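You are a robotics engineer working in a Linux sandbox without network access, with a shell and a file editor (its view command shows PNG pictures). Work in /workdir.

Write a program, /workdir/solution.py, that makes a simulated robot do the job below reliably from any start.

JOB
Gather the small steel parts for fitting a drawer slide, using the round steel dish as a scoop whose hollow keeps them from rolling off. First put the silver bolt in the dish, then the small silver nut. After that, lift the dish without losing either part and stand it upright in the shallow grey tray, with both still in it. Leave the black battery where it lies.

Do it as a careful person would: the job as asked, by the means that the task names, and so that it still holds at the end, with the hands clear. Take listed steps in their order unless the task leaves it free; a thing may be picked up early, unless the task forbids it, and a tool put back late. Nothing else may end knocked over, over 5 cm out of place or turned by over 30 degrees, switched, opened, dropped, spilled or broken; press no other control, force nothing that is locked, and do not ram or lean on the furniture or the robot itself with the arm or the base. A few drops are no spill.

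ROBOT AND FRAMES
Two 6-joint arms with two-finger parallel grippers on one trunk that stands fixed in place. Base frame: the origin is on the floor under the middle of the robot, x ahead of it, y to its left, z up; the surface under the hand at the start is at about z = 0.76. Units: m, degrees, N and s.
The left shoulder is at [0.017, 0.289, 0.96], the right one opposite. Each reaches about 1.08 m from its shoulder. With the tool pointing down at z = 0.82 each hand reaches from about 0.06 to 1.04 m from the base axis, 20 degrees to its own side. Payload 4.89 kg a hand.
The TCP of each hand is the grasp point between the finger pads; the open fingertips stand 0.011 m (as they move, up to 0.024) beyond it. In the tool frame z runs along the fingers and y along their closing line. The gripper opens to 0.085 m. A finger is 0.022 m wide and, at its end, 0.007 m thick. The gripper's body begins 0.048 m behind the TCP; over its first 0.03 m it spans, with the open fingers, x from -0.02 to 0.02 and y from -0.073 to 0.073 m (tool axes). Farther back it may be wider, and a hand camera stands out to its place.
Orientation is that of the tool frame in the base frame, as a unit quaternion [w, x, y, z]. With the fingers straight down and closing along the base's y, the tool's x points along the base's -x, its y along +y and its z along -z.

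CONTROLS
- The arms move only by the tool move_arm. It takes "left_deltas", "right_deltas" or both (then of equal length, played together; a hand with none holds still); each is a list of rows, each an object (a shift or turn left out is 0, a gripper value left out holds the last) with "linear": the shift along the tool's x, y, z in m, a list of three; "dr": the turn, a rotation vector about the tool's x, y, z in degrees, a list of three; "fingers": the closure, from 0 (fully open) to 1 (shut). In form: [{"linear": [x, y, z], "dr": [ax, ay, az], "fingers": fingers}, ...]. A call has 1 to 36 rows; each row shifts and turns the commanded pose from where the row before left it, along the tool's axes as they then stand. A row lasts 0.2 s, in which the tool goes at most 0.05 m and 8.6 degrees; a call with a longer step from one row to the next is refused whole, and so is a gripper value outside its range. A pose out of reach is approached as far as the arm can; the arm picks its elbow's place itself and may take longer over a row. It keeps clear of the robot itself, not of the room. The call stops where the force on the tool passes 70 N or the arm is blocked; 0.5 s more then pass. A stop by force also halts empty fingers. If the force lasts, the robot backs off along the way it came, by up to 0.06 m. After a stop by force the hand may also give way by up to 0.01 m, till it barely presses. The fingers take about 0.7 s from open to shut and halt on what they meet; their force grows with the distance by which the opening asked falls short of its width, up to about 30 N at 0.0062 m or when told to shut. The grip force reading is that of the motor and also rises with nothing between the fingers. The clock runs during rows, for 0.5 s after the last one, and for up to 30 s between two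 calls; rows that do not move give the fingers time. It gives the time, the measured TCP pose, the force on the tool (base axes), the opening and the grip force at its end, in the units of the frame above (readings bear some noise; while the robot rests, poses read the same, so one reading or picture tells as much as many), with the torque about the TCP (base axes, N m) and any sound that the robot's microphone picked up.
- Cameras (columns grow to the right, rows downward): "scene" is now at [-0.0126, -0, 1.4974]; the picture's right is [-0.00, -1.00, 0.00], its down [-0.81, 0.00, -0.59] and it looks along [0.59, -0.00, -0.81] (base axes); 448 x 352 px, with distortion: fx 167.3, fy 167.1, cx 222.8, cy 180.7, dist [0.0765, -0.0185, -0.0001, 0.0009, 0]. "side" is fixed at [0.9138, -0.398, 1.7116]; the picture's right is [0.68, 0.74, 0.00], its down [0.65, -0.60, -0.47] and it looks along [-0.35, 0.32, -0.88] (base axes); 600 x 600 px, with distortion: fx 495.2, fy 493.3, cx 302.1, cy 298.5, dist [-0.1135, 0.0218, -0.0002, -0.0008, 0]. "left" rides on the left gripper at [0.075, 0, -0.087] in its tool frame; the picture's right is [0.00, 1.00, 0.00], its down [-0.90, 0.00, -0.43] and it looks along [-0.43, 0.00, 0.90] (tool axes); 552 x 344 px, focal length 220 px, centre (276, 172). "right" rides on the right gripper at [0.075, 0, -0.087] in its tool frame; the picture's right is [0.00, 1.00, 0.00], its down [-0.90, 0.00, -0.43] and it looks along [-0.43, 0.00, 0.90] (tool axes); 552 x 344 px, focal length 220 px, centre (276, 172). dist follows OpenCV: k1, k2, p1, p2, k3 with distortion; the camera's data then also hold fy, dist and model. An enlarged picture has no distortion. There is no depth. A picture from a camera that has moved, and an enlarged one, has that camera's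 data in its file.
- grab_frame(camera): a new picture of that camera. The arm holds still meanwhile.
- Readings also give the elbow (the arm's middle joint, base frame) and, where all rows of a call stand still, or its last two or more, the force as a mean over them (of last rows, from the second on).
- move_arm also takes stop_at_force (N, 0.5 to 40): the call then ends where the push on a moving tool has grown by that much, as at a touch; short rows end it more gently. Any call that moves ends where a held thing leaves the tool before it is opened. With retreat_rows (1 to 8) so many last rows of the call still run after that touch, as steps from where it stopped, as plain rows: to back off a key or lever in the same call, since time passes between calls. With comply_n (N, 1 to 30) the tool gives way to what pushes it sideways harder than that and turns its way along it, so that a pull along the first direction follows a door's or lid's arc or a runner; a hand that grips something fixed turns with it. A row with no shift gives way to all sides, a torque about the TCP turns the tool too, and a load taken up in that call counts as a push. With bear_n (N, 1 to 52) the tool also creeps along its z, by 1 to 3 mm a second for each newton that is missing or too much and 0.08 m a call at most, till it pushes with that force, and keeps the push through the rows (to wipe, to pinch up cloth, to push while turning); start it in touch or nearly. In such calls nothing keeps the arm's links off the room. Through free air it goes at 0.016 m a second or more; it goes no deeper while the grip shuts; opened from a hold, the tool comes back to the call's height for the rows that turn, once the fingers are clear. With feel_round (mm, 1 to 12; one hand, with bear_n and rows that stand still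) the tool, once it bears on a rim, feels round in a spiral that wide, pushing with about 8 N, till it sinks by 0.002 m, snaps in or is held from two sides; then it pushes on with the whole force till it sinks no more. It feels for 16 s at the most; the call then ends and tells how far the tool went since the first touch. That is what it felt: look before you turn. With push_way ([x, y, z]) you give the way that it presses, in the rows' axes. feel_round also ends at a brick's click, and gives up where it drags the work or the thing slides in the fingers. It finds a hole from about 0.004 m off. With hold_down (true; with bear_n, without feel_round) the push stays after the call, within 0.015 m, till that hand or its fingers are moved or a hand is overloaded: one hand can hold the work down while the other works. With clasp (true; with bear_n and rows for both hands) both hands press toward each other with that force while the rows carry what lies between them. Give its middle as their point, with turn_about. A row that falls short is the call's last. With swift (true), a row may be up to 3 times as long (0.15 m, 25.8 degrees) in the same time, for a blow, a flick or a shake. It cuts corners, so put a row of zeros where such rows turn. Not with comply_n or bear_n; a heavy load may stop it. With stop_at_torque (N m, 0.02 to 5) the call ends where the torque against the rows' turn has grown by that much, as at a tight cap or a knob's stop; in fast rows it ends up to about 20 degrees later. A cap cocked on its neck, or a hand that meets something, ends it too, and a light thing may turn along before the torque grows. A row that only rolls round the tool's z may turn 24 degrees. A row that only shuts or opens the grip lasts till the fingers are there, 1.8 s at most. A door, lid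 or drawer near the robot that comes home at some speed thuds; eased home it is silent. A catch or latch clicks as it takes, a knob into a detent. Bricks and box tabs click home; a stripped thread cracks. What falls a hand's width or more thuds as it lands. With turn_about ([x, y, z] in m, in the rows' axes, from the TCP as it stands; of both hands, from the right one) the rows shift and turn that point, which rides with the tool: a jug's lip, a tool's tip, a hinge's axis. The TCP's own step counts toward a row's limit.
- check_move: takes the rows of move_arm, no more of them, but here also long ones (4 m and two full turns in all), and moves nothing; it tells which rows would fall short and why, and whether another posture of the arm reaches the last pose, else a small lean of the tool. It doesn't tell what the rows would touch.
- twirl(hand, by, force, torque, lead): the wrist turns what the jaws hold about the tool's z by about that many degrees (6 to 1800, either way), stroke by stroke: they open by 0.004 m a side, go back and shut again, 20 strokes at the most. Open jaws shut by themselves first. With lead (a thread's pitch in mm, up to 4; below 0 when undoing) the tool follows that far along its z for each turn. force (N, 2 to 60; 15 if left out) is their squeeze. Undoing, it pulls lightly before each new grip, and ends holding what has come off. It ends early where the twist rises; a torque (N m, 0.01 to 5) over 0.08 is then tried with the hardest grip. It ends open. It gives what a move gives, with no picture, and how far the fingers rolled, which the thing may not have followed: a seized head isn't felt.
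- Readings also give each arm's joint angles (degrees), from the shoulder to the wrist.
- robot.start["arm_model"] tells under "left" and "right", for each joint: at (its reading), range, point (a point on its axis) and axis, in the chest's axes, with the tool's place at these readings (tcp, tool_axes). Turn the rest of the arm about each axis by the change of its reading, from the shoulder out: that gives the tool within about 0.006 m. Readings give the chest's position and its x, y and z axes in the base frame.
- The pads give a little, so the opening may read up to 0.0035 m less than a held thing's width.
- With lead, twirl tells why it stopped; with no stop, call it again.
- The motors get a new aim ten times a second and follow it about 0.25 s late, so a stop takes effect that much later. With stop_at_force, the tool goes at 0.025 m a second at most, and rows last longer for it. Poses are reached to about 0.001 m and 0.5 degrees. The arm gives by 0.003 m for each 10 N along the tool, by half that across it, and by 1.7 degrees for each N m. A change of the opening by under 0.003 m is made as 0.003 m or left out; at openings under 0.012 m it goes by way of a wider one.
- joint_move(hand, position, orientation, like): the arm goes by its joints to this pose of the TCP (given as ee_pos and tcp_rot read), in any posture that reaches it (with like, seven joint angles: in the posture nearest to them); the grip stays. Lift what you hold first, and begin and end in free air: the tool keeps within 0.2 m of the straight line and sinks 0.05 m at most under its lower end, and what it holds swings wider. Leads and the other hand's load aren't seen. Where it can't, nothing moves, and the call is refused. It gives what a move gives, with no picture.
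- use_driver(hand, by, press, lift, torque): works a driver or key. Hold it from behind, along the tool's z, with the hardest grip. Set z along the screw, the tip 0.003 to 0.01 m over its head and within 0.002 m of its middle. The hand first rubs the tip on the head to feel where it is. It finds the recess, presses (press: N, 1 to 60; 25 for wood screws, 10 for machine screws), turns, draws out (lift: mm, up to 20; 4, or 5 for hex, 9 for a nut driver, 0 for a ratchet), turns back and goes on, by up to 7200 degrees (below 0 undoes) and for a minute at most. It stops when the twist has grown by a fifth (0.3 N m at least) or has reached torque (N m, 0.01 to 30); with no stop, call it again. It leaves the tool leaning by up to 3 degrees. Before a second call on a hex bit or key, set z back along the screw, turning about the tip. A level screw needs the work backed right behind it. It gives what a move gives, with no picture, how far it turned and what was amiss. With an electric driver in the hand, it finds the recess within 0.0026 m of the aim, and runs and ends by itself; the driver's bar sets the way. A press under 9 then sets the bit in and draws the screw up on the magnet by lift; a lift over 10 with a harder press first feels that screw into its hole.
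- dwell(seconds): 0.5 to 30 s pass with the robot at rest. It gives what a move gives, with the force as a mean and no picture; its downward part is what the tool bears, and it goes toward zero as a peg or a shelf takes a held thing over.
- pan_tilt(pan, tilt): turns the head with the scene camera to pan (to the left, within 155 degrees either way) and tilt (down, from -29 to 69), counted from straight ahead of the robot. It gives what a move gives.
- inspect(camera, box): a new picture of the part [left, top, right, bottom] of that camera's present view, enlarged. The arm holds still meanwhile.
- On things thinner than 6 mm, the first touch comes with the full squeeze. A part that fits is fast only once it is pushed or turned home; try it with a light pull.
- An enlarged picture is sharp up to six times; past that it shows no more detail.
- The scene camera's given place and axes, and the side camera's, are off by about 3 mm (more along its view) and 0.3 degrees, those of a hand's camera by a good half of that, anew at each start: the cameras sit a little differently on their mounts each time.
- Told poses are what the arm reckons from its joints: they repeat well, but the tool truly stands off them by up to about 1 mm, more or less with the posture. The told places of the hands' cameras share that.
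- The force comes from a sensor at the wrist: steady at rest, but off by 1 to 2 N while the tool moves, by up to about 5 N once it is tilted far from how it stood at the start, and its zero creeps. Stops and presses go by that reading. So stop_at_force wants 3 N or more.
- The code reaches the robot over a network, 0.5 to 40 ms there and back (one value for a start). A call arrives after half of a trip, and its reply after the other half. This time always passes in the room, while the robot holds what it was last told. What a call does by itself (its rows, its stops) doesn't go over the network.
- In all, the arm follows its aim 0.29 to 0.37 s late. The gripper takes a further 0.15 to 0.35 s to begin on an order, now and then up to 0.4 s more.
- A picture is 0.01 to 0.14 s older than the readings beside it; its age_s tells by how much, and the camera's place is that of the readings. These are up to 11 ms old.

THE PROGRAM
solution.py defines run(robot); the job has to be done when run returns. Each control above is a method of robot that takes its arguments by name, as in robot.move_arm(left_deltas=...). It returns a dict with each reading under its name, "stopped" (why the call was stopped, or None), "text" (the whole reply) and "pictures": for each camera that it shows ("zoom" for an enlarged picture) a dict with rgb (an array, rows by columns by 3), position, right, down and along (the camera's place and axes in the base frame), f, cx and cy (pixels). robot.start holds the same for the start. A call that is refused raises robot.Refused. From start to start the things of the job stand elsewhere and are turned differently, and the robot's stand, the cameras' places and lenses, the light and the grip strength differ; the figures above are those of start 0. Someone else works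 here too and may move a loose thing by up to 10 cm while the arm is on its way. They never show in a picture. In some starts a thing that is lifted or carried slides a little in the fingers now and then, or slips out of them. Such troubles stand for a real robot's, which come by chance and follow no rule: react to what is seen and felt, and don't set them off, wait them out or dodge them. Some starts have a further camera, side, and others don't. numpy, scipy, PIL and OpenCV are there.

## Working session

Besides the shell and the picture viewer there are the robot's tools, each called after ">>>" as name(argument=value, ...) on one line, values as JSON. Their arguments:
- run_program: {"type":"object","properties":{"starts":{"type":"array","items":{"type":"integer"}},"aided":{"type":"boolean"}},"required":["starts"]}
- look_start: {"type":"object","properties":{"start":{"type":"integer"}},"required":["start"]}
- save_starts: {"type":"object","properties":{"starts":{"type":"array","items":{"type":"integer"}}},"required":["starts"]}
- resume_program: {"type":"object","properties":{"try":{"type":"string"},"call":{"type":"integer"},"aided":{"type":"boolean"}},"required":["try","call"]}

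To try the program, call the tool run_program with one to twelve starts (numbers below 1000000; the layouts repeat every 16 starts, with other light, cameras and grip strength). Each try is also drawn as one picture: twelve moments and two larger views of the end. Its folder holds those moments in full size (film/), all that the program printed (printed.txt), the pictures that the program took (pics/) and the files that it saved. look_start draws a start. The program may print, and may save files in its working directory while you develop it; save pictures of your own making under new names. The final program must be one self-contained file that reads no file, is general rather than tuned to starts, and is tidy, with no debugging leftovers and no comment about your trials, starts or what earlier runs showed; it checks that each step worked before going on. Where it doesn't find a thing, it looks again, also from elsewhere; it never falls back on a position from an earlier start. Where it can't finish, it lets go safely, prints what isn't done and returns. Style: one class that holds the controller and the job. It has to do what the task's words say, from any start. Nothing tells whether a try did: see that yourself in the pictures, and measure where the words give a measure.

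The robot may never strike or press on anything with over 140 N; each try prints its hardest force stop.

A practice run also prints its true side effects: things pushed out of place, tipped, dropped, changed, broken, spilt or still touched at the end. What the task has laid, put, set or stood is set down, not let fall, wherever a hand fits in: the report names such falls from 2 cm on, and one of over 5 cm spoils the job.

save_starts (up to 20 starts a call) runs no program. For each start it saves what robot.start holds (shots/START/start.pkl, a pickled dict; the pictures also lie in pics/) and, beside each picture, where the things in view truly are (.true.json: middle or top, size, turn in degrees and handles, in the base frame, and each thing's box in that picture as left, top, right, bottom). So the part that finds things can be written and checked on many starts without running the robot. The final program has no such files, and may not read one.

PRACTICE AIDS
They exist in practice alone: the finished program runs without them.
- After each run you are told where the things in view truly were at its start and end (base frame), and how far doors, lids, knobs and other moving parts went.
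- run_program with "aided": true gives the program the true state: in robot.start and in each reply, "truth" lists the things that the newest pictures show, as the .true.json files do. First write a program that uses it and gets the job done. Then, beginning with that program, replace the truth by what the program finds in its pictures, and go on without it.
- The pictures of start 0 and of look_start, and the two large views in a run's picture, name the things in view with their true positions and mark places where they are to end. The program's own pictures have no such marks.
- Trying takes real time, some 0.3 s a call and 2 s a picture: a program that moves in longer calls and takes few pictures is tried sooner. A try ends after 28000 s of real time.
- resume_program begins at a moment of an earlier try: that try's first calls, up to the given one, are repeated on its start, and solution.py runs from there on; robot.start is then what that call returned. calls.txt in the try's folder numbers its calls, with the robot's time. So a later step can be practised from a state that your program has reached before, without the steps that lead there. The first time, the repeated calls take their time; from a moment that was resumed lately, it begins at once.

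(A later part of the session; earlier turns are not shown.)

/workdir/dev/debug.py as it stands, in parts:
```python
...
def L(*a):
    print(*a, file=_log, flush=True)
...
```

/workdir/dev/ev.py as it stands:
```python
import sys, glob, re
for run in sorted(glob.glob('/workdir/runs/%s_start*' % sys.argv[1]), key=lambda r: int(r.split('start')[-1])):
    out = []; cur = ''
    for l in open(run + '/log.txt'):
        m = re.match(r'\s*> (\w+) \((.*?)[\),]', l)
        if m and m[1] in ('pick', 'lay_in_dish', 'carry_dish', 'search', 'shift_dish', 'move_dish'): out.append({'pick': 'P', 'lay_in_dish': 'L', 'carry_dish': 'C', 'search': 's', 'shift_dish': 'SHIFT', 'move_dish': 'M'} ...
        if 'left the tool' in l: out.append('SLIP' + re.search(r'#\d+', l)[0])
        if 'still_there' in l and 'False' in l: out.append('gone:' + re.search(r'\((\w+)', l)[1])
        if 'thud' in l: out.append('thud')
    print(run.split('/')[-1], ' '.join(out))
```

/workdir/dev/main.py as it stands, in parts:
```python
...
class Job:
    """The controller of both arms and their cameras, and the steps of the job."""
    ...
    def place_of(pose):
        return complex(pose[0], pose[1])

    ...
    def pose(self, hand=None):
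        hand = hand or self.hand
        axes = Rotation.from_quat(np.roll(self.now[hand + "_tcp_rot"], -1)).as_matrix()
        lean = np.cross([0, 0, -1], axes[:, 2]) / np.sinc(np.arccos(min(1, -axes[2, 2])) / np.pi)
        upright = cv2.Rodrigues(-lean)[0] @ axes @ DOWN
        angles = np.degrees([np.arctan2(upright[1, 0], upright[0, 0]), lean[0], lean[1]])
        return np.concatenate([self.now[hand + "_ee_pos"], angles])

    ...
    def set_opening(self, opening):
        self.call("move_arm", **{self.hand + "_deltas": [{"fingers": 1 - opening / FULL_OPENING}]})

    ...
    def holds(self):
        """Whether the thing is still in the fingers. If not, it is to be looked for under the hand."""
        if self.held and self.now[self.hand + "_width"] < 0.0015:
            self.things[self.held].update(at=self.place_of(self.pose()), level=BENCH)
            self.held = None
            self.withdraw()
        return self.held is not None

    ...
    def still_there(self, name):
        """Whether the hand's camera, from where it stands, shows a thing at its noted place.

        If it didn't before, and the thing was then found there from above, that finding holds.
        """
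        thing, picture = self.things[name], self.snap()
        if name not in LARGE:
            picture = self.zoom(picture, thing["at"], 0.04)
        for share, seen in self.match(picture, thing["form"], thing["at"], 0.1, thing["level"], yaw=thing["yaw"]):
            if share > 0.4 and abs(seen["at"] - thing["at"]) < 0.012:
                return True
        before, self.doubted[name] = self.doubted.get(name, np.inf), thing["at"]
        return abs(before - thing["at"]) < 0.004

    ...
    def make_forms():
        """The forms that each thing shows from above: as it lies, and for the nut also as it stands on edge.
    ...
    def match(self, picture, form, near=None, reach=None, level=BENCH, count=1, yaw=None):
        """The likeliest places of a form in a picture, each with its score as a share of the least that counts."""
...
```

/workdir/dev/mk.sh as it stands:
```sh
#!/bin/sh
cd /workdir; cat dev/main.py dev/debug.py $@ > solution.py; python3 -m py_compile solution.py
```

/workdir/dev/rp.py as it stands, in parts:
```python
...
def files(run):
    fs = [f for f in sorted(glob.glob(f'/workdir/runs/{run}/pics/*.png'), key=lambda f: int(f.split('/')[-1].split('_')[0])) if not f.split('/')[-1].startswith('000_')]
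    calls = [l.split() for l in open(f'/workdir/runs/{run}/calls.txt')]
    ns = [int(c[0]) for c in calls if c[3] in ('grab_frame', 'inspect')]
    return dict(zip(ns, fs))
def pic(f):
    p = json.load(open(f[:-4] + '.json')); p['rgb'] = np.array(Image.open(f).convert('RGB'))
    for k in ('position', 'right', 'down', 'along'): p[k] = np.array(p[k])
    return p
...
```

View /workdir/runs/012_start204/film.png

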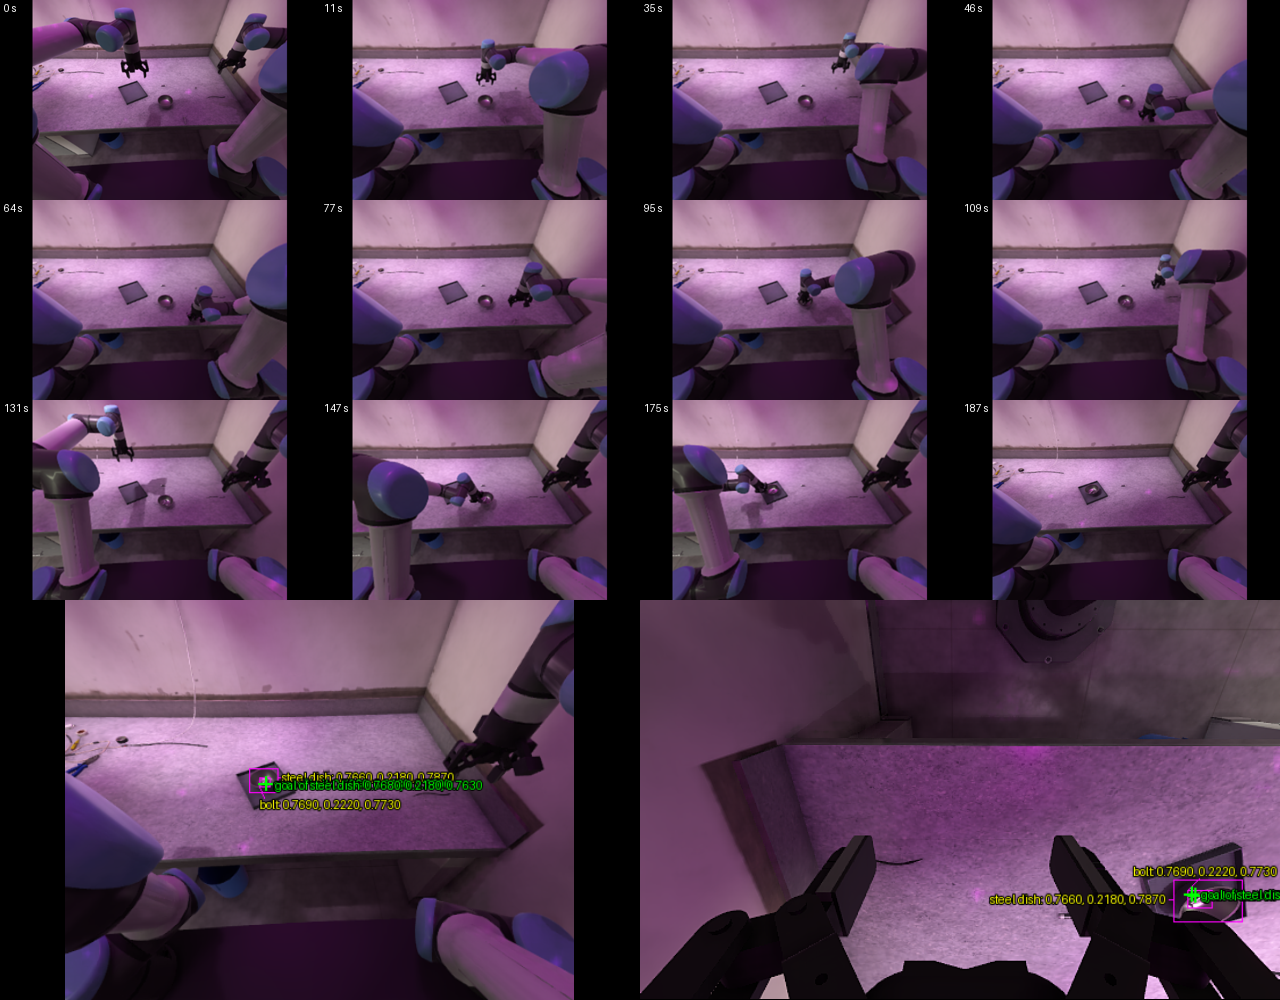

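```bash
cd /workdir && grep -n -A28 "> carry_dish" runs/012_start204/log.txt | cut -c1-190 | head -70; cat dev/rp.py
```

```text
176:> carry_dish ((0.7655,0.2194), 0.763)  t=131.2
177-  plan_dish_carry ((0.7655,0.2194)) -> (left, (30, 1), (30, 1))
178-  #125 t=134.3 l 11 rows [0.5768 -0.0100 0.8452 30 -20 -12] w 0.026 F [0.8, -0.6, -0.1] 
179-  match (pic#126, dish, (0.6153,-0.0775), 0.100, 0.760, 1, 0.807) -> ((1.406, dish (0.6144,-0.0772) 1))
180-  still_there (dish) -> True
181-  #127 t=137.2 l 11 rows [0.5863 -0.0259 0.8049 30 -20 -11] w 0.026 F [0.8, -0.2, 0.0] 
182-  #128 t=138.7 l 1 rows [0.5862 -0.0258 0.8045 30 -20 -11] w 0.0056 F [0.9, 0.1, -0.1] 
183-  detour ((0.5862,-0.0258), (0.7356,0.2713), 0.150) -> None
184-  #129 t=143.1 l 19 rows [0.7350 0.2719 0.8393 30 -20 -11] w 0.0056 F [1.0, -0.4, -1.4] 
185-  match (pic#130, tray, (0.7655,0.2194), 0.100, 0.760, 1, 118.074) -> ((0.480, tray (0.7166,0.1905) 119))
186-  still_there (tray) -> False
187-  detour ((0.7350,0.2719), (0.5854,-0.0256), 0.150) -> None
188-  #131 t=147.5 l 18 rows [0.5860 -0.0264 0.8404 30 -20 -11] w 0.0056 F [0.8, 0.0, -1.5] 
189-  #132 t=151.0 l 14 rows [0.5863 -0.0262 0.8046 30 -20 -11] w 0.0056 F [1.0, 0.1, -0.1] stopped in row 14 (left hand): the force on the tool changed by as much as 
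190-  #133 t=152.4 l 1 rows [0.5862 -0.0262 0.8045 30 -20 -11] w 0.026 F [0.9, -0.1, 0.1] 
191-  #134 t=154.1 l 5 rows [0.5697 0.0018 0.8798 30 -20 -11] w 0.026 F [1.0, -0.3, -0.6] 
192-> look_into_dish ()  t=154.1
193-  > look_at (dish)  t=154.1
194-    #135 t=156.2 l 7 rows [0.6561 -0.0776 0.9509 0 0 -0] w 0.0852 F [0.2, -0.1, -0.3] 
195-    match (pic#136, dish, (0.6153,-0.0775), 0.150, 0.760, 3, None) -> ((1.801, dish (0.6146,-0.0794) 1), (0.323, dish (0.6214,0.0414) 1), (0.254, dish (0.7125,-0.0099) -0))
196-  < look_at pic#136
197-  match (pic#137, bolt, (0.6146,-0.0794), 0.045, 0.764, 3, None) -> ((1.636, bolt (0.6181,-0.0741) 320), (0.635, bolt (0.5888,-0.0467) 134), (1.472, bolt (0.6170,-0.0751) 316))
198-  match (pic#137, nut, (0.6146,-0.0794), 0.045, 0.764, 3, None) -> ((0.863, nut (0.6030,-0.0921) 19), (0.492, nut (0.6423,-0.0864) 17), (0.336, nut (0.6424,-0.1132) 25))
199-  match (pic#137, edge, (0.6146,-0.0794), 0.045, 0.764, 3, None) -> ((0.603, edge (0.6400,-0.1131) 42), (0.764, edge (0.6378,-0.0913) 52), (0.600, edge (0.6021,-0.0920) 45))
200-> dish_stands_in_tray ()  t=156.2
201-  > look_at (tray)  t=156.2
202-    #138 t=158.9 l 9 rows [0.7914 0.2194 1.0703 0 0 -0] w 0.0852 F [-0.4, 0.2, -0.1] 
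203-    match (pic#139, tray, (0.7655,0.2194), 0.150, 0.760, 3, None) -> ((1.757, tray (0.7657,0.2198) 118))
204-  < look_at pic#139
--
206:> carry_dish ((0.7657,0.2198), 0.763)  t=158.9
207-  plan_dish_carry ((0.7657,0.2198)) -> (left, (30, 1), (30, 1))
208-  #140 t=162.1 l 11 rows [0.5757 -0.0128 0.8460 30 -20 -12] w 0.026 F [0.8, -0.3, 0.8] 
209-  match (pic#141, dish, (0.6146,-0.0794), 0.100, 0.760, 1, 0.619) -> ((1.395, dish (0.6128,-0.0783) 1))
210-  still_there (dish) -> True
211-  #142 t=165.2 l 12 rows [0.5842 -0.0273 0.8048 30 -20 -11] w 0.026 F [0.7, -0.4, -0.8] 
212-  #143 t=166.6 l 1 rows [0.5842 -0.0273 0.8044 30 -20 -11] w 0.0056 F [0.5, -0.3, -0.3] 
213-  detour ((0.5842,-0.0273), (0.7358,0.2717), 0.150) -> None
214-  #144 t=172.0 l 19 rows [0.7354 0.2715 0.8408 30 -20 -11] w 0.0056 F [1.1, -0.2, -1.4] 
215-  match (pic#145, tray, (0.7657,0.2198), 0.100, 0.760, 1, 117.953) -> ((0.488, tray (0.7208,0.1923) 118))
216-  still_there (tray) -> True
217-  #146 t=175.3 l 13 rows [0.7351 0.2712 0.8075 30 -20 -12] w 0.0056 F [0.8, -0.4, 0.5] stopped in row 13 (left hand): the force on the tool changed by as much as 
218-  #147 t=176.6 l 1 rows [0.7351 0.2713 0.8074 30 -20 -12] w 0.026 F [1.0, -0.3, -0.1] 
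219-  #148 t=178.1 l 4 rows [0.7187 0.2979 0.8798 30 -20 -12] w 0.026 F [0.9, -0.5, -0.8] 
220-> look_into_dish ()  t=178.1
221-  > look_at (dish)  t=178.1
222-    #149 t=181.0 l 7 rows [0.8073 0.2206 0.9507 0 0 0] w 0.0852 F [-0.6, -0.2, -0.2] 
223-    match (pic#150, dish, (0.7657,0.2198), 0.150, 0.763, 3, None) -> ((2.059, dish (0.7649,0.2189) 1), (0.378, dish (0.8336,0.0893) 0), (0.342, dish (0.7440,0.3670) 1))
224-  < look_at pic#150
225-  match (pic#151, bolt, (0.7649,0.2189), 0.045, 0.767, 3, None) -> ((1.477, bolt (0.7685,0.2245) 319), (0.763, bolt (0.7388,0.2514) 136), (0.842, bolt (0.7862,0.2091) 319))
226-  match (pic#151, nut, (0.7649,0.2189), 0.045, 0.767, 3, None) -> ((1.459, nut (0.7533,0.2067) 50), (0.479, nut (0.7925,0.2119) 17), (0.354, nut (0.7806,0.2084) 1))
227-  match (pic#151, edge, (0.7649,0.2189), 0.045, 0.767, 3, None) -> ((0.775, edge (0.7879,0.2070) 49), (0.638, edge (0.7527,0.2072) 162), (0.495, edge (0.7928,0.1866) 46))
228-> dish_stands_in_tray ()  t=181.0
229-  > look_at (tray)  t=181.0
230-    #152 t=182.9 l 4 rows [0.7913 0.2207 1.0704 0 -0 -0] w 0.0852 F [-0.1, -0.1, -0.1] 
231-    match (pic#153, tray, (0.7657,0.2198), 0.150, 0.760, 3, None) -> ((1.718, tray (0.7656,0.2190) 118))
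232-  < look_at pic#153
233-< dish_stands_in_tray True
234-> stand_clear ()  t=182.9
"""pictures of a run by the wrapper's call number"""
import glob, json, re, numpy as np, sys
from PIL import Image
def files(run):
    fs = [f for f in sorted(glob.glob(f'/workdir/runs/{run}/pics/*.png'), key=lambda f: int(f.split('/')[-1].split('_')[0])) if not f.split('/')[-1].startswith('000_')]
    calls = [l.split() for l in open(f'/workdir/runs/{run}/calls.txt')]
    ns = [int(c[0]) for c in calls if c[3] in ('grab_frame', 'inspect')]
    return dict(zip(ns, fs))
def pic(f):
    p = json.load(open(f[:-4] + '.json')); p['rgb'] = np.array(Image.open(f).convert('RGB'))
    for k in ('position', 'right', 'down', 'along'): p[k] = np.array(p[k])
    return p
if __name__ == '__main__':
    from tile import tile
    ims, labels = [], []
    for a in sys.argv[3:]:
        if '_' in a: run = a; F = files(run); continue
        ims.append(pic(F[int(a)])['rgb']); labels.append(f'{run} #{a}')
    tile(ims, int(sys.argv[1]), '/workdir/v/a.png', float(sys.argv[2]), labels)
```

```bash
cd /workdir && awk '/> pick \(nut/{f=1} f' runs/012_start210/log.txt | cut -c1-200 | head -130
```

```text
> pick (nut)  t=64.7
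  > look_at (nut)  t=64.7
    #62 t=67.2 r 8 rows [0.5876 -0.2954 0.9113 0 0 -0] w 0.0852 F [-0.4, 0.1, -0.3] 
    match (pic#64, nut, (0.5411,-0.2957), 0.030, 0.760, 3, None) -> ((1.676, nut (0.5411,-0.2961) 25), (0.274, nut (0.5461,-0.2844) 45), (0.240, nut (0.5481,-0.3248) 14))
    match (pic#64, edge, (0.5411,-0.2957), 0.030, 0.760, 3, None) -> ((0.709, edge (0.5399,-0.2960) 152), (0.453, edge (0.5338,-0.3093) 149), (0.415, edge (0.5354,-0.2846) 21))
  < look_at pic#63
  #65 t=69.2 r 6 rows [0.5416 -0.2968 0.8089 25 -0 -0] w 0.0316 F [0.1, 0.3, 0.0] 
  match (pic#67, nut, (0.5411,-0.2961), 0.100, 0.760, 1, 25.195) -> ((1.343, nut (0.5420,-0.2958) 24))
  still_there (nut) -> True
  #68 t=70.7 r 2 rows [0.5410 -0.2957 0.7918 25 0 0] w 0.0316 F [0.2, 0.0, 0.2] 
  #69 t=72.5 r 6 rows [0.5412 -0.2957 0.7835 25 0 -0] w 0.0316 F [0.2, -0.3, 0.7] stopped in row 6 (right hand): the force on the tool changed by as much as 
  #70 t=73.4 r 1 rows [0.5411 -0.2957 0.7847 25 0 -0] w 0.0316 F [0.2, -0.1, 0.4] 
  #71 t=74.7 r 1 rows [0.5412 -0.2957 0.7847 25 0 -0] w 0.016 F [0.6, 0.3, 0.5] 
< pick True
> lay_in_dish (nut)  t=74.7
  detour ((0.5412,-0.2957), (0.5482,-0.0024), 0.070) -> None
  #72 t=76.3 r 16 rows [0.5415 -0.2616 0.8454 20 0 -0] w 0.0 F [0.3, 0.4, -0.4] stopped in row 5 (right hand): the held thing left the tool; the commanded 
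  #73 t=77.4 r 2 rows [0.5415 -0.2615 0.8798 20 0 -0] w 0.0 F [-0.4, 0.0, -0.5] 
> look_into_dish ()  t=77.4
  > look_at (dish)  t=77.4
    #74 t=79.5 r 7 rows [0.5702 0.0044 0.9500 -0 -0 0] w 0.0848 F [0.2, 0.2, -0.3] 
    match (pic#75, dish, (0.5293,0.0044), 0.150, 0.760, 3, None) -> ((2.130, dish (0.5293,0.0046) 1), (0.233, dish (0.5151,0.1273) 1), (0.226, dish (0.6499,0.0078) 0))
  < look_at pic#75
  match (pic#76, bolt, (0.5293,0.0046), 0.045, 0.764, 3, None) -> ((1.602, bolt (0.5250,0.0062) 254), (0.506, bolt (0.5524,-0.0317) 28), (0.511, bolt (0.5291,0.0436) 89))
  match (pic#76, nut, (0.5293,0.0046), 0.045, 0.764, 3, None) -> ((0.364, nut (0.5182,-0.0194) 41), (0.214, nut (0.5557,-0.0226) 50), (0.229, nut (0.5296,-0.0150) 2))
  match (pic#76, edge, (0.5293,0.0046), 0.045, 0.764, 3, None) -> ((0.473, edge (0.5622,-0.0226) 57), (0.472, edge (0.5185,-0.0172) 164), (0.544, edge (0.5283,0.0287) 75))
> pick (nut)  t=79.5
  > look_at (nut)  t=79.5
    #77 t=81.8 r 7 rows [0.5877 -0.2619 0.9101 0 0 0] w 0.0848 F [0.7, 1.0, -0.4] 
    match (pic#79, nut, (0.5415,-0.2616), 0.030, 0.760, 3, None) -> ((1.548, nut (0.5440,-0.2927) 44), (0.284, nut (0.5470,-0.2807) 43), (0.266, nut (0.5542,-0.2590) 4))
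    match (pic#79, edge, (0.5415,-0.2616), 0.030, 0.760, 3, None) -> ((0.671, edge (0.5429,-0.2917) -1), (0.396, edge (0.5463,-0.2799) 166), (0.358, edge (0.5303,-0.2597) 77))
    #80 t=82.8 r 1 rows [0.5903 -0.2927 0.9123 0 0 -0] w 0.0848 F [0.1, 0.2, 0.0] 
    match (pic#82, nut, (0.5440,-0.2927), 0.030, 0.760, 3, None) -> ((1.645, nut (0.5439,-0.2923) 44), (0.234, nut (0.5427,-0.2794) 5), (0.226, nut (0.5705,-0.2874) 13))
    match (pic#82, edge, (0.5440,-0.2927), 0.030, 0.760, 3, None) -> ((0.687, edge (0.5425,-0.2925) 31), (0.423, edge (0.5519,-0.3213) 91), (0.459, edge (0.5295,-0.2965) 105))
  < look_at pic#81
  #83 t=84.4 r 4 rows [0.5434 -0.2924 0.8090 -15 -0 0] w 0.0316 F [0.7, -0.1, 0.1] 
  match (pic#85, nut, (0.5439,-0.2923), 0.100, 0.760, 1, 44.421) -> ((1.425, nut (0.5450,-0.2922) 43))
  still_there (nut) -> True
  #86 t=85.8 r 2 rows [0.5443 -0.2923 0.7916 -16 -0 0] w 0.0316 F [0.0, 0.4, 0.0] 
  #87 t=87.5 r 6 rows [0.5439 -0.2925 0.7835 -16 -0 0] w 0.0316 F [0.4, 0.1, 0.6] stopped in row 6 (right hand): the force on the tool changed by as much as 
  #88 t=88.4 r 1 rows [0.5438 -0.2924 0.7851 -15 -0 0] w 0.0316 F [0.0, 0.1, 0.6] 
  #89 t=89.9 r 1 rows [0.5438 -0.2925 0.7851 -15 -0 0] w 0.016 F [0.0, 0.6, 0.5] 
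< pick True
> lay_in_dish (nut)  t=89.9
  detour ((0.5438,-0.2925), (0.5486,-0.0007), 0.070) -> None
  #90 t=92.5 r 16 rows [0.5462 -0.1455 0.8449 -15 -0 0] w 0.0 F [0.3, -0.2, 0.4] stopped in row 10 (right hand): the held thing left the tool; the commanded
  #91 t=93.6 r 2 rows [0.5460 -0.1456 0.8799 -15 -0 0] w 0.0 F [0.3, 0.4, 0.0] 
> look_into_dish ()  t=93.6
  > look_at (dish)  t=93.6
    #92 t=95.3 r 5 rows [0.5710 0.0048 0.9507 0 -0 0] w 0.0848 F [0.7, -0.4, -0.2] 
    match (pic#93, dish, (0.5293,0.0046), 0.150, 0.760, 3, None) -> ((2.135, dish (0.5295,0.0046) -0), (0.242, dish (0.5152,0.1274) 0), (0.221, dish (0.6502,0.0078) 0))
  < look_at pic#93
  match (pic#94, bolt, (0.5295,0.0046), 0.045, 0.764, 3, None) -> ((1.612, bolt (0.5250,0.0062) 254), (0.506, bolt (0.5442,-0.0363) 10), (0.517, bolt (0.5262,0.0427) 93))
  match (pic#94, nut, (0.5295,0.0046), 0.045, 0.764, 3, None) -> ((0.410, nut (0.5179,-0.0186) 37), (0.270, nut (0.5196,-0.0076) -1), (0.216, nut (0.5557,-0.0226) 51))
  match (pic#94, edge, (0.5295,0.0046), 0.045, 0.764, 3, None) -> ((0.470, edge (0.5627,-0.0221) 57), (0.552, edge (0.5180,-0.0195) 164), (0.546, edge (0.5281,0.0282) 78))
> pick (nut)  t=95.3
  > look_at (nut)  t=95.3
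    #95 t=97.0 r 4 rows [0.5914 -0.1462 0.9118 -0 0 -0] w 0.0852 F [0.3, 0.5, -0.2] 
    match (pic#97, nut, (0.5462,-0.1455), 0.030, 0.760, 3, None) -> ((0.309, nut (0.5407,-0.1640) 34), (0.334, nut (0.5239,-0.1638) 31), (0.320, nut (0.5377,-0.1520) 11))
    match (pic#97, edge, (0.5462,-0.1455), 0.030, 0.760, 3, None) -> ((0.439, edge (0.5477,-0.1461) 124), (0.359, edge (0.5598,-0.1215) 63), (0.393, edge (0.5473,-0.1170) 64))
    > search ((nut), (0.5462,-0.1455))  t=97.0
      #98 t=98.9 r 5 rows [0.5189 -0.1087 1.0501 0 0 0] w 0.0852 F [0.3, 0.2, -0.3] 
      match (pic#100, nut, None, None, 0.760, 3, None) -> ((1.489, nut (0.5501,-0.1951) 44), (0.438, nut (0.5193,-0.0145) 43), (0.344, nut (0.4752,0.0182) 30))
      match (pic#100, edge, None, None, 0.760, 3, None) -> ((0.558, edge (0.5475,-0.1932) 25), (0.575, edge (0.5295,-0.0526) -0), (0.556, edge (0.5174,-0.0238) 168))
      match (pic#101, nut, None, None, 0.760, 3, None) -> ((1.502, nut (0.5500,-0.1951) 45), (0.486, nut (0.6565,-0.0490) 28), (0.519, nut (0.6600,-0.0136) 12))
      match (pic#101, edge, None, None, 0.760, 3, None) -> ((0.746, edge (0.6538,-0.0390) 4), (0.601, edge (0.5297,-0.0524) -0), (0.637, edge (0.6537,-0.0107) 5))
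      #102 t=101.0 r 5 rows [0.5958 -0.1964 0.9111 0 0 0] w 0.0848 F [0.1, -0.2, -0.2] 
      match (pic#104, nut, (0.5500,-0.1951), 0.030, 0.760, 3, None) -> ((1.566, nut (0.5508,-0.1949) 44), (0.302, nut (0.5538,-0.1828) 42), (0.278, nut (0.5500,-0.2076) 8))
      match (pic#104, edge, (0.5500,-0.1951), 0.030, 0.760, 3, None) -> ((0.728, edge (0.5484,-0.1946) 167), (0.440, edge (0.5519,-0.1829) 171), (0.465, edge (0.5459,-0.2066) 163))
    < search True
    #105 t=101.9 r 1 rows [0.5967 -0.1944 0.9111 0 0 -0] w 0.0852 F [0.0, 0.2, 0.4] 
    match (pic#107, nut, (0.5508,-0.1949), 0.030, 0.760, 3, None) -> ((1.540, nut (0.5508,-0.1946) 45), (0.316, nut (0.5536,-0.1826) 42), (0.282, nut (0.5299,-0.2055) 47))
    match (pic#107, edge, (0.5508,-0.1949), 0.030, 0.760, 3, None) -> ((0.716, edge (0.5485,-0.1944) 166), (0.458, edge (0.5519,-0.1826) 170), (0.443, edge (0.5467,-0.2065) 164))
  < look_at pic#106
  #108 t=104.2 r 4 rows [0.5500 -0.1949 0.8087 -15 -0 0] w 0.0324 F [-0.1, 0.0, 0.7] 
  match (pic#110, nut, (0.5508,-0.1946), 0.100, 0.760, 1, 44.946) -> ((1.279, nut (0.5520,-0.1947) 45))
  still_there (nut) -> True
  #111 t=105.6 r 2 rows [0.5510 -0.1946 0.7926 -15 -0 0] w 0.0324 F [0.2, 0.1, 0.2] 
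  #112 t=107.5 r 7 rows [0.5512 -0.1946 0.7834 -15 -0 -0] w 0.0324 F [0.2, 0.2, 1.3] stopped in row 7 (right hand): the force on the tool changed by as much as 
  #113 t=108.4 r 1 rows [0.5510 -0.1949 0.7845 -15 -0 -0] w 0.0324 F [0.5, 0.2, 0.1] 
  #114 t=110.0 r 1 rows [0.5510 -0.1949 0.7845 -15 -0 -0] w 0.016 F [0.6, 0.4, 0.2] 
< pick True
> lay_in_dish (nut)  t=110.0
  detour ((0.5510,-0.1949), (0.5488,-0.0007), 0.070) -> None
  #115 t=111.2 r 12 rows [0.5507 -0.1836 0.8452 -15 -0 -0] w 0.0 F [0.5, 0.1, -0.5] stopped in row 4 (right hand): the held thing left the tool; the commanded 
  #116 t=112.3 r 2 rows [0.5506 -0.1836 0.8803 -15 0 -0] w 0.0 F [0.1, 0.4, -0.2] 
> look_into_dish ()  t=112.3
  > look_at (dish)  t=112.3
    #117 t=114.2 r 6 rows [0.5703 0.0054 0.9500 0 -0 0] w 0.0852 F [0.4, 0.4, -0.2] 
    match (pic#118, dish, (0.5295,0.0046), 0.150, 0.760, 3, None) -> ((2.128, dish (0.5293,0.0047) 1), (0.245, dish (0.5150,0.1274) 0), (0.232, dish (0.6423,-0.0434) 1))
  < look_at pic#118
  match (pic#119, bolt, (0.5293,0.0047), 0.045, 0.764, 3, None) -> ((1.661, bolt (0.5247,0.0064) 254), (0.527, bolt (0.5441,-0.0369) 7), (0.536, bolt (0.5260,0.0427) 92))
  match (pic#119, nut, (0.5293,0.0047), 0.045, 0.764, 3, None) -> ((0.392, nut (0.5177,-0.0185) 42), (0.284, nut (0.5185,-0.0077) -1), (0.241, nut (0.5224,0.0034) 0))
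  match (pic#119, edge, (0.5293,0.0047), 0.045, 0.764, 3, None) -> ((0.465, edge (0.5620,-0.0225) 56), (0.583, edge (0.5179,-0.0194) 163), (0.504, edge (0.5278,0.0285) 77))
> pick (nut)  t=114.2
  > look_at (nut)  t=114.2
    #120 t=116.1 r 5 rows [0.5961 -0.1844 0.9115 0 0 -0] w 0.0852 F [0.7, 0.1, 0.5] 
    match (pic#122, nut, (0.5507,-0.1836), 0.030, 0.760, 3, None) -> ((1.552, nut (0.5518,-0.1970) 43), (0.296, nut (0.5412,-0.1621) 6), (0.297, nut (0.5624,-0.1652) 44))
    match (pic#122, edge, (0.5507,-0.1836), 0.030, 0.760, 3, None) -> ((0.654, edge (0.5502,-0.1970) 31), (0.396, edge (0.5508,-0.1838) 166), (0.285, edge (0.5588,-0.2059) 41))
  < look_at pic#121
  #123 t=117.9 r 5 rows [0.5511 -0.1971 0.8087 -17 -0 0] w 0.032 F [0.6, 0.2, 0.1] 
  match (pic#125, nut, (0.5518,-0.1970), 0.100, 0.760, 1, 42.817) -> ((1.262, nut (0.5528,-0.1964) 40))
  still_there (nut) -> True
  #126 t=119.4 r 2 rows [0.5520 -0.1970 0.7926 -17 -0 0] w 0.032 F [0.4, 0.2, 0.2] 
  #127 t=121.2 r 7 rows [0.5521 -0.1971 0.7835 -17 0 0] w 0.032 F [0.2, 0.3, 0.5] stopped in row 6 (right hand): the force on the tool changed by as much as 
  #128 t=122.1 r 1 rows [0.5521 -0.1968 0.7847 -17 0 0] w 0.032 F [0.7, 0.3, 0.3] 
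  #129 t=123.4 r 1 rows [0.5521 -0.1968 0.7847 -17 0 0] w 0.016 F [0.7, 0.3, 0.0] 
< pick True
> lay_in_dish (nut)  t=123.4
  detour ((0.5521,-0.1968), (0.5484,-0.0011), 0.070) -> None
  #130 t=126.5 r 12 rows [0.5474 -0.0011 0.8449 -17 0 0] w 0.016 F [-0.1, -0.1, -0.2] 
  match (pic#131, dish, (0.5293,0.0047), 0.100, 0.760, 1, 0.621) -> ((1.420, dish (0.5293,0.0055) 1))
  still_there (dish) -> True
  #132 t=128.1 r 4 rows [0.5494 -0.0006 0.8062 -17 0 0] w 0.016 F [0.3, -0.2, 0.0] 
  #133 t=130.3 r 9 rows [0.5484 -0.0016 0.7886 -17 -0 0] w 0.016 F [0.8, 0.1, 0.9] stopped in row 9 (right hand): the force on the tool changed by as much as 
  #134 t=131.8 r 1 rows [0.5484 -0.0017 0.7886 -17 -0 0] w 0.0244 F [0.4, -0.1, 0.2] 
  #135 t=133.5 r 5 rows [0.5486 -0.0015 0.8801 -17 -0 0] w 0.0244 F [0.2, -0.1, -0.5] 
> look_into_dish ()  t=133.5
  > look_at (dish)  t=133.5
    #136 t=135.6 r 3 rows [0.5703 0.0052 0.9508 0 0 0] w 0.0852 F [0.3, 0.3, -0.2] 
    match (pic#137, dish, (0.5293,0.0047), 0.150, 0.760, 3, None) -> ((2.133, dish (0.5292,0.0044) 0), (0.246, dish (0.5148,0.1273) 0), (0.206, dish (0.6425,-0.0440) 0))
  < look_at pic#137
  match (pic#138, bolt, (0.5292,0.0044), 0.045, 0.764, 3, None) -> ((1.548, bolt (0.5248,0.0063) 254), (0.520, bolt (0.5278,0.0434) 90), (0.463, bolt (0.5421,-0.0371) 7))
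  match (pic#138, nut, (0.5292,0.0044), 0.045, 0.764, 3, None) -> ((1.125, nut (0.5473,-0.0029) 44), (0.392, nut (0.5196,-0.0198) 6), (0.233, nut (0.5555,-0.0223) 49))
  match (pic#138, edge, (0.5292,0.0044), 0.045, 0.764, 3, None) -> ((0.657, edge (0.5453,0.0014) 4), (0.546, edge (0.5175,-0.0194) 163), (0.410, edge (0.5617,-0.0228) 56))
> dish_stands_in_tray ()  t=135.6
  > look_at (tray)  t=135.6
    #139 t=138.9 r 12 rows [0.3586 -0.3590 1.1502 0 0 -0] w 0.0852 F [-0.1, 0.7, -0.5] 
    #140 t=141.7 l 10 rows [0.6961 0.4084 1.0694 -0 0 0] w 0.0852 F [-0.2, 1.1, 0.5] 
    match (pic#141, tray, (0.6700,0.4096), 0.150, 0.760, 3, None) -> ((2.078, tray (0.6702,0.4091) 170))
```

```bash
cd /workdir && for r in runs/012_*; do echo -n "${r##*/} "; grep -B1 "still_there (tray)" $r/log.txt | grep match | sed 's/ *match (pic#\([0-9]*\), tray, \(([^)]*)\).*-> ((/\1 \2 /' | tr '\n' ' '; echo; done; args=""; for r in runs/012_*; do n=$(grep -B1 "still_there (tray)" $r/log.txt | grep -o "pic#[0-9]*" | head -1 | cut -c5-); args="$args ${r##*/} $n"; done; cd dev; python3 rp.py 3 0.8 $args
```

```text
012_start200 104 (0.5888,0.0551) 0.644, tray (0.5875,0.0494) 52)) 
012_start201 101 (0.8035,0.3409) 0.803, tray (0.8022,0.3407) 94)) 
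012_start202 88 (0.7463,0.3346) 0.421, tray (0.7474,0.3311) 16)) 
012_start203 98 (0.8003,0.2450) 0.487, tray (0.7994,0.2442) 152)) 
012_start204 130 (0.7655,0.2194) 0.480, tray (0.7166,0.1905) 119)) 145 (0.7657,0.2198) 0.488, tray (0.7208,0.1923) 118)) 
012_start205 108 (0.6285,0.0853) 0.643, tray (0.6230,0.0800) 41)) 
012_start206 153 (0.7838,0.4107) 0.763, tray (0.7826,0.4080) 47)) 
012_start207 108 (0.8774,0.2482) 0.952, tray (0.8744,0.2485) 107)) 
012_start208 79 (0.6981,0.3357) 0.505, tray (0.7001,0.3383) 126)) 
012_start209 95 (0.5933,0.1676) 0.574, tray (0.5963,0.1659) 109)) 
012_start210 147 (0.6702,0.4091) 0.809, tray (0.6711,0.4111) 170)) 
012_start211 83 (0.4115,0.2551) 0.623, tray (0.4114,0.2538) 131)) 
```

View /workdir/v/a.png

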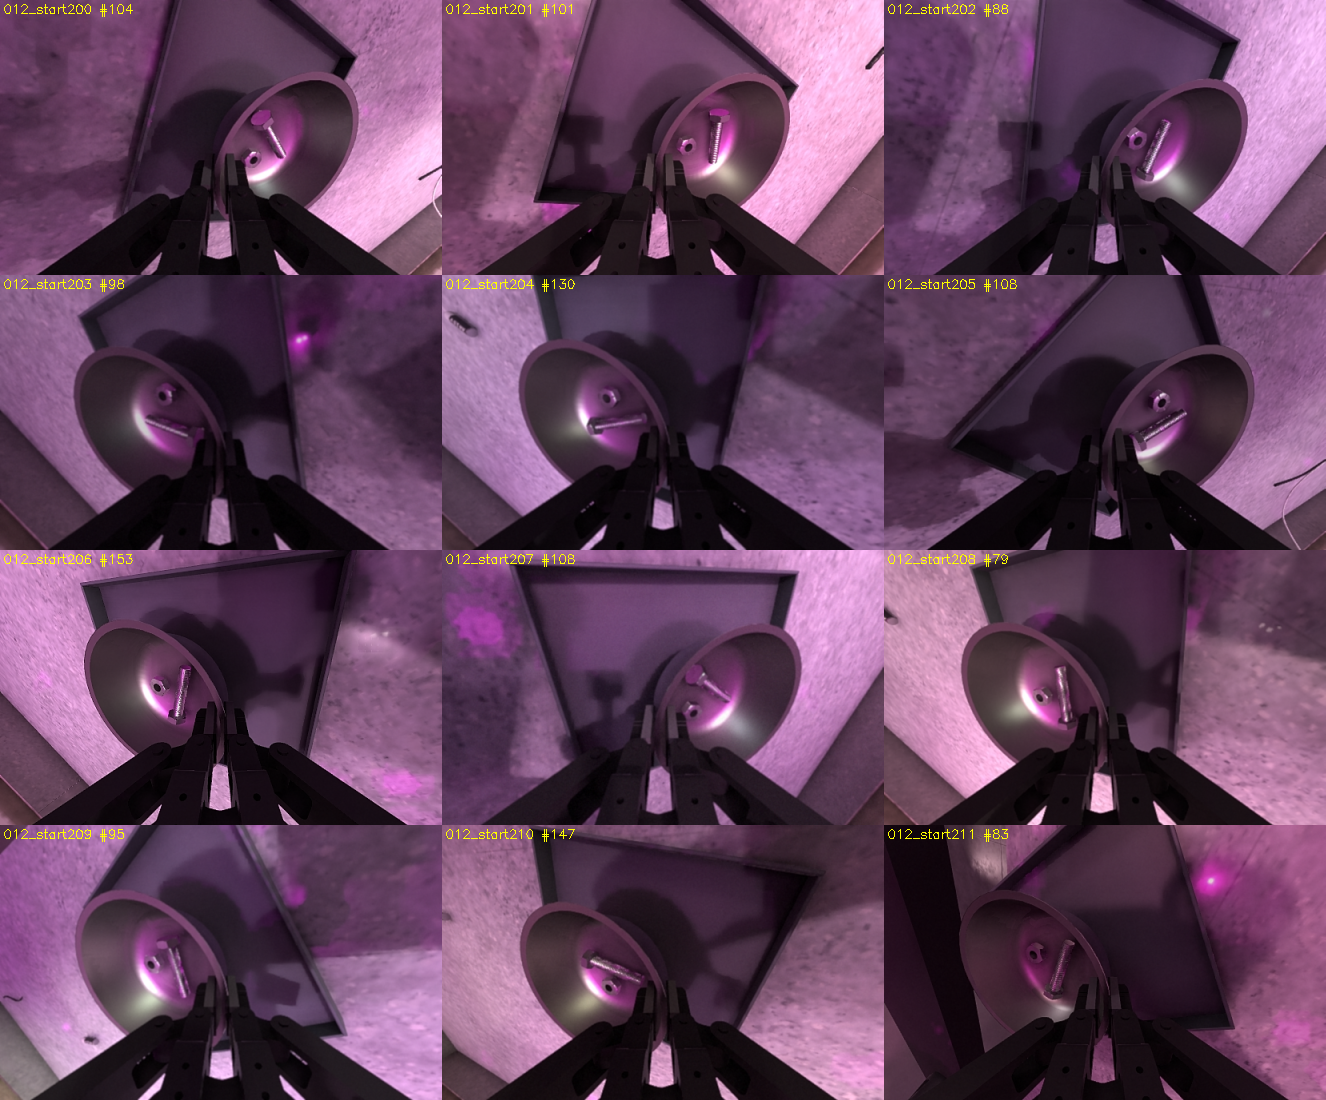

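```bash
cd /workdir/dev && cat > t6.py <<'EOF'
import sys, glob, json, numpy as np, collections
sys.path.insert(0, '/workdir/dev')
from main import *
import rp
J = Job.__new__(Job); J.forms = Job.make_forms()
F = {k: v[0] for k, v in J.forms.items()}; F['edge'] = J.forms['nut'][1]
rng = np.random.default_rng(0)
T, W, G = collections.defaultdict(list), collections.defaultdict(list), collections.defaultdict(list)
for run in sorted(glob.glob('/workdir/runs/01[12]_start*')):
    r = run.split('/')[-1]; files = rp.files(r)
    for l in open(run + '/matches.jsonl'):
        m = json.loads(l)
        if m['who'] != ['still_there']: continue
        p = rp.pic(files[m['n']]); p['opening'] = m['opening']
        at = complex(*m['near']); name = m['name']
        def sc(at, yaw):
            res = J.match(p, F[name], at, 0.006, m['level'], yaw=yaw)
            return (res[0][0], abs(res[0][1]['at'] - at)) if res else (0, 0)
        s, d = sc(at, m['yaw'])
        old = m['res'] and m['res'][0][0] > 0.4 and abs(complex(*m['res'][0][1:3]) - at) < 0.012
        (T if old else G)[name].append((round(s, 2), round(d * 1000), r[4:]))
        if name in ('tray', 'dish'):
            for k in range(6):
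                s, d = sc(at + rng.uniform(0.04, 0.1) * np.exp(2j * np.pi * rng.random()), m['yaw'] + rng.uniform(-20, 20))
                W[name].append(round(s, 2))
for k in T: print(k, 'true low', sorted(T[k])[:8], 'max d', max(t[1] for t in T[k]))
for k in G: print(k, 'gone', G[k])
for k in W: print(k, 'wrong', len(W[k]), sorted(W[k])[::-1][:15])
EOF
python3 t6.py
```

```text
bolt true low [(np.float64(0.61), 4, 'start45'), (np.float64(0.7), 4, 'start210'), (np.float64(0.84), 5, 'start207'), (np.float64(0.91), 2, 'start203'), (np.float64(0.92), 6, 'start43'), (np.float64(0.94), 6, 'start201'), (np.float64(0.96), 2, 'start31'), (np.float64(0.96), 5, 'start11')] max d 6
dish true low [(np.float64(0.61), 2, 'start38'), (np.float64(0.7), 1, 'start207'), (np.float64(0.72), 1, 'start31'), (np.float64(0.75), 3, 'start204'), (np.float64(0.78), 2, 'start11'), (np.float64(0.82), 1, 'start38'), (np.float64(0.82), 3, 'start29'), (np.float64(0.82), 4, 'start45')] max d 9
nut true low [(np.float64(0.63), 1, 'start6'), (np.float64(0.91), 1, 'start201'), (np.float64(1.02), 1, 'start28'), (np.float64(1.09), 1, 'start208'), (np.float64(1.11), 1, 'start13'), (np.float64(1.11), 1, 'start22'), (np.float64(1.14), 0, 'start206'), (np.float64(1.14), 1, 'start211')] max d 4
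tray true low [(np.float64(0.42), 4, 'start202'), (np.float64(0.49), 1, 'start203'), (np.float64(0.51), 1, 'start11'), (np.float64(0.51), 1, 'start27'), (np.float64(0.51), 3, 'start208'), (np.float64(0.54), 2, 'start6'), (np.float64(0.55), 3, 'start22'), (np.float64(0.56), 1, 'start38')] max d 8
edge true low [(np.float64(1.05), 2, 'start6')] max d 2
nut gone [(np.float64(0.29), 3, 'start11')]
bolt gone [(np.float64(0.08), 5, 'start28'), (np.float64(0.18), 11, 'start29'), (np.float64(0.08), 5, 'start6'), (np.float64(0.08), 6, 'start200'), (0, 0, 'start203'), (np.float64(0.04), 7, 'start204'), (np.float64(0.06), 8, 'start209')]
tray gone [(np.float64(0.4), 3, 'start28'), (np.float64(0.42), 3, 'start28'), (np.float64(0.42), 7, 'start204'), (np.float64(0.44), 11, 'start204')]
dish gone [(0, 0, 'start45')]
dish wrong 450 [np.float64(1.27), np.float64(1.26), np.float64(0.74), np.float64(0.73), np.float64(0.59), np.float64(0.48), np.float64(0.32), np.float64(0.29), np.float64(0.26), np.float64(0.26), np.float64(0.25), np.float64(0.25), np.float64(0.25), np.float64(0.25), np.float64(0.23)]
tray wrong 156 [np.float64(0.59), np.float64(0.58), np.float64(0.56), np.float64(0.52), np.float64(0.49), np.float64(0.49), np.float64(0.47), np.float64(0.47), np.float64(0.46), np.float64(0.45), np.float64(0.43), np.float64(0.42), np.float64(0.42), np.float64(0.39), np.float64(0.37)]
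```

```bash
cd /workdir/dev && cp main.py main_v4.py && python3 - <<'EOF'
s = open('main.py').read()
old = s[s.index("        for share, seen in self.match(picture, thing[\"form\"], thing[\"at\"], 0.1, thing"):s.index("        before, self.doubted[name]")]
new = '''        least = 0.3 if name == "tray" else 0.45       # the held dish hides much of the tray
        for share, seen in self.match(picture, thing["form"], thing["at"], 0.006, thing["level"], yaw=thing["yaw"]):
            if share > least and abs(seen["at"] - thing["at"]) < (0.02 if name == "tray" else 0.012):
                return True
'''
s = s.replace(old, new)
open('main.py', 'w').write(s)
EOF
cat > f_part.py <<'EOF'


# ---- fault injection: let a part fall near or on the dish's rim
_rng = np.random.default_rng()
_todo = {'bolt': 1, 'nut': 1}
_carry = Job.carry
def _carry2(self, goal, keep_off, speed):
    if _todo.get(self.held):
        _todo[self.held] -= 1
        d = _rng.uniform(0.055, 0.10)
        dish = self.things['dish']['at']; now = self.place_of(self.pose())
        at = dish + d * (now - dish) / abs(now - dish)
        L('INJECT', self.held, 'd=%.3f' % d)
        _carry(self, np.array([at.real, at.imag, *goal[2:]]), keep_off, speed)
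        if self.holds():
            self.set_opening(0.03); self.set_opening(0)
        return self.holds()
    return _carry(self, goal, keep_off, speed)
Job.carry = _carry2
EOF
cd /workdir && sed -i "s/if 'thud' in l: out.append('thud')/if 'thud' in l: out.append('thud')\n    if 'INJECT' in l: out.append('[' + l.strip() + ']')/; s/^    if 'INJECT'/        if 'INJECT'/" dev/ev.py && sed -i "s/^    if 'INJECT'/        if 'INJECT'/" dev/ev.py && tail -5 dev/ev.py && sh dev/mk.sh dev/f_part.py
```

```text
        if 'left the tool' in l: out.append('SLIP' + re.search(r'#\d+', l)[0])
        if 'still_there' in l and 'False' in l: out.append('gone:' + re.search(r'\((\w+)', l)[1])
        if 'thud' in l: out.append('thud')
        if 'INJECT' in l: out.append('[' + l.strip() + ']')
    print(run.split('/')[-1], ' '.join(out))
```

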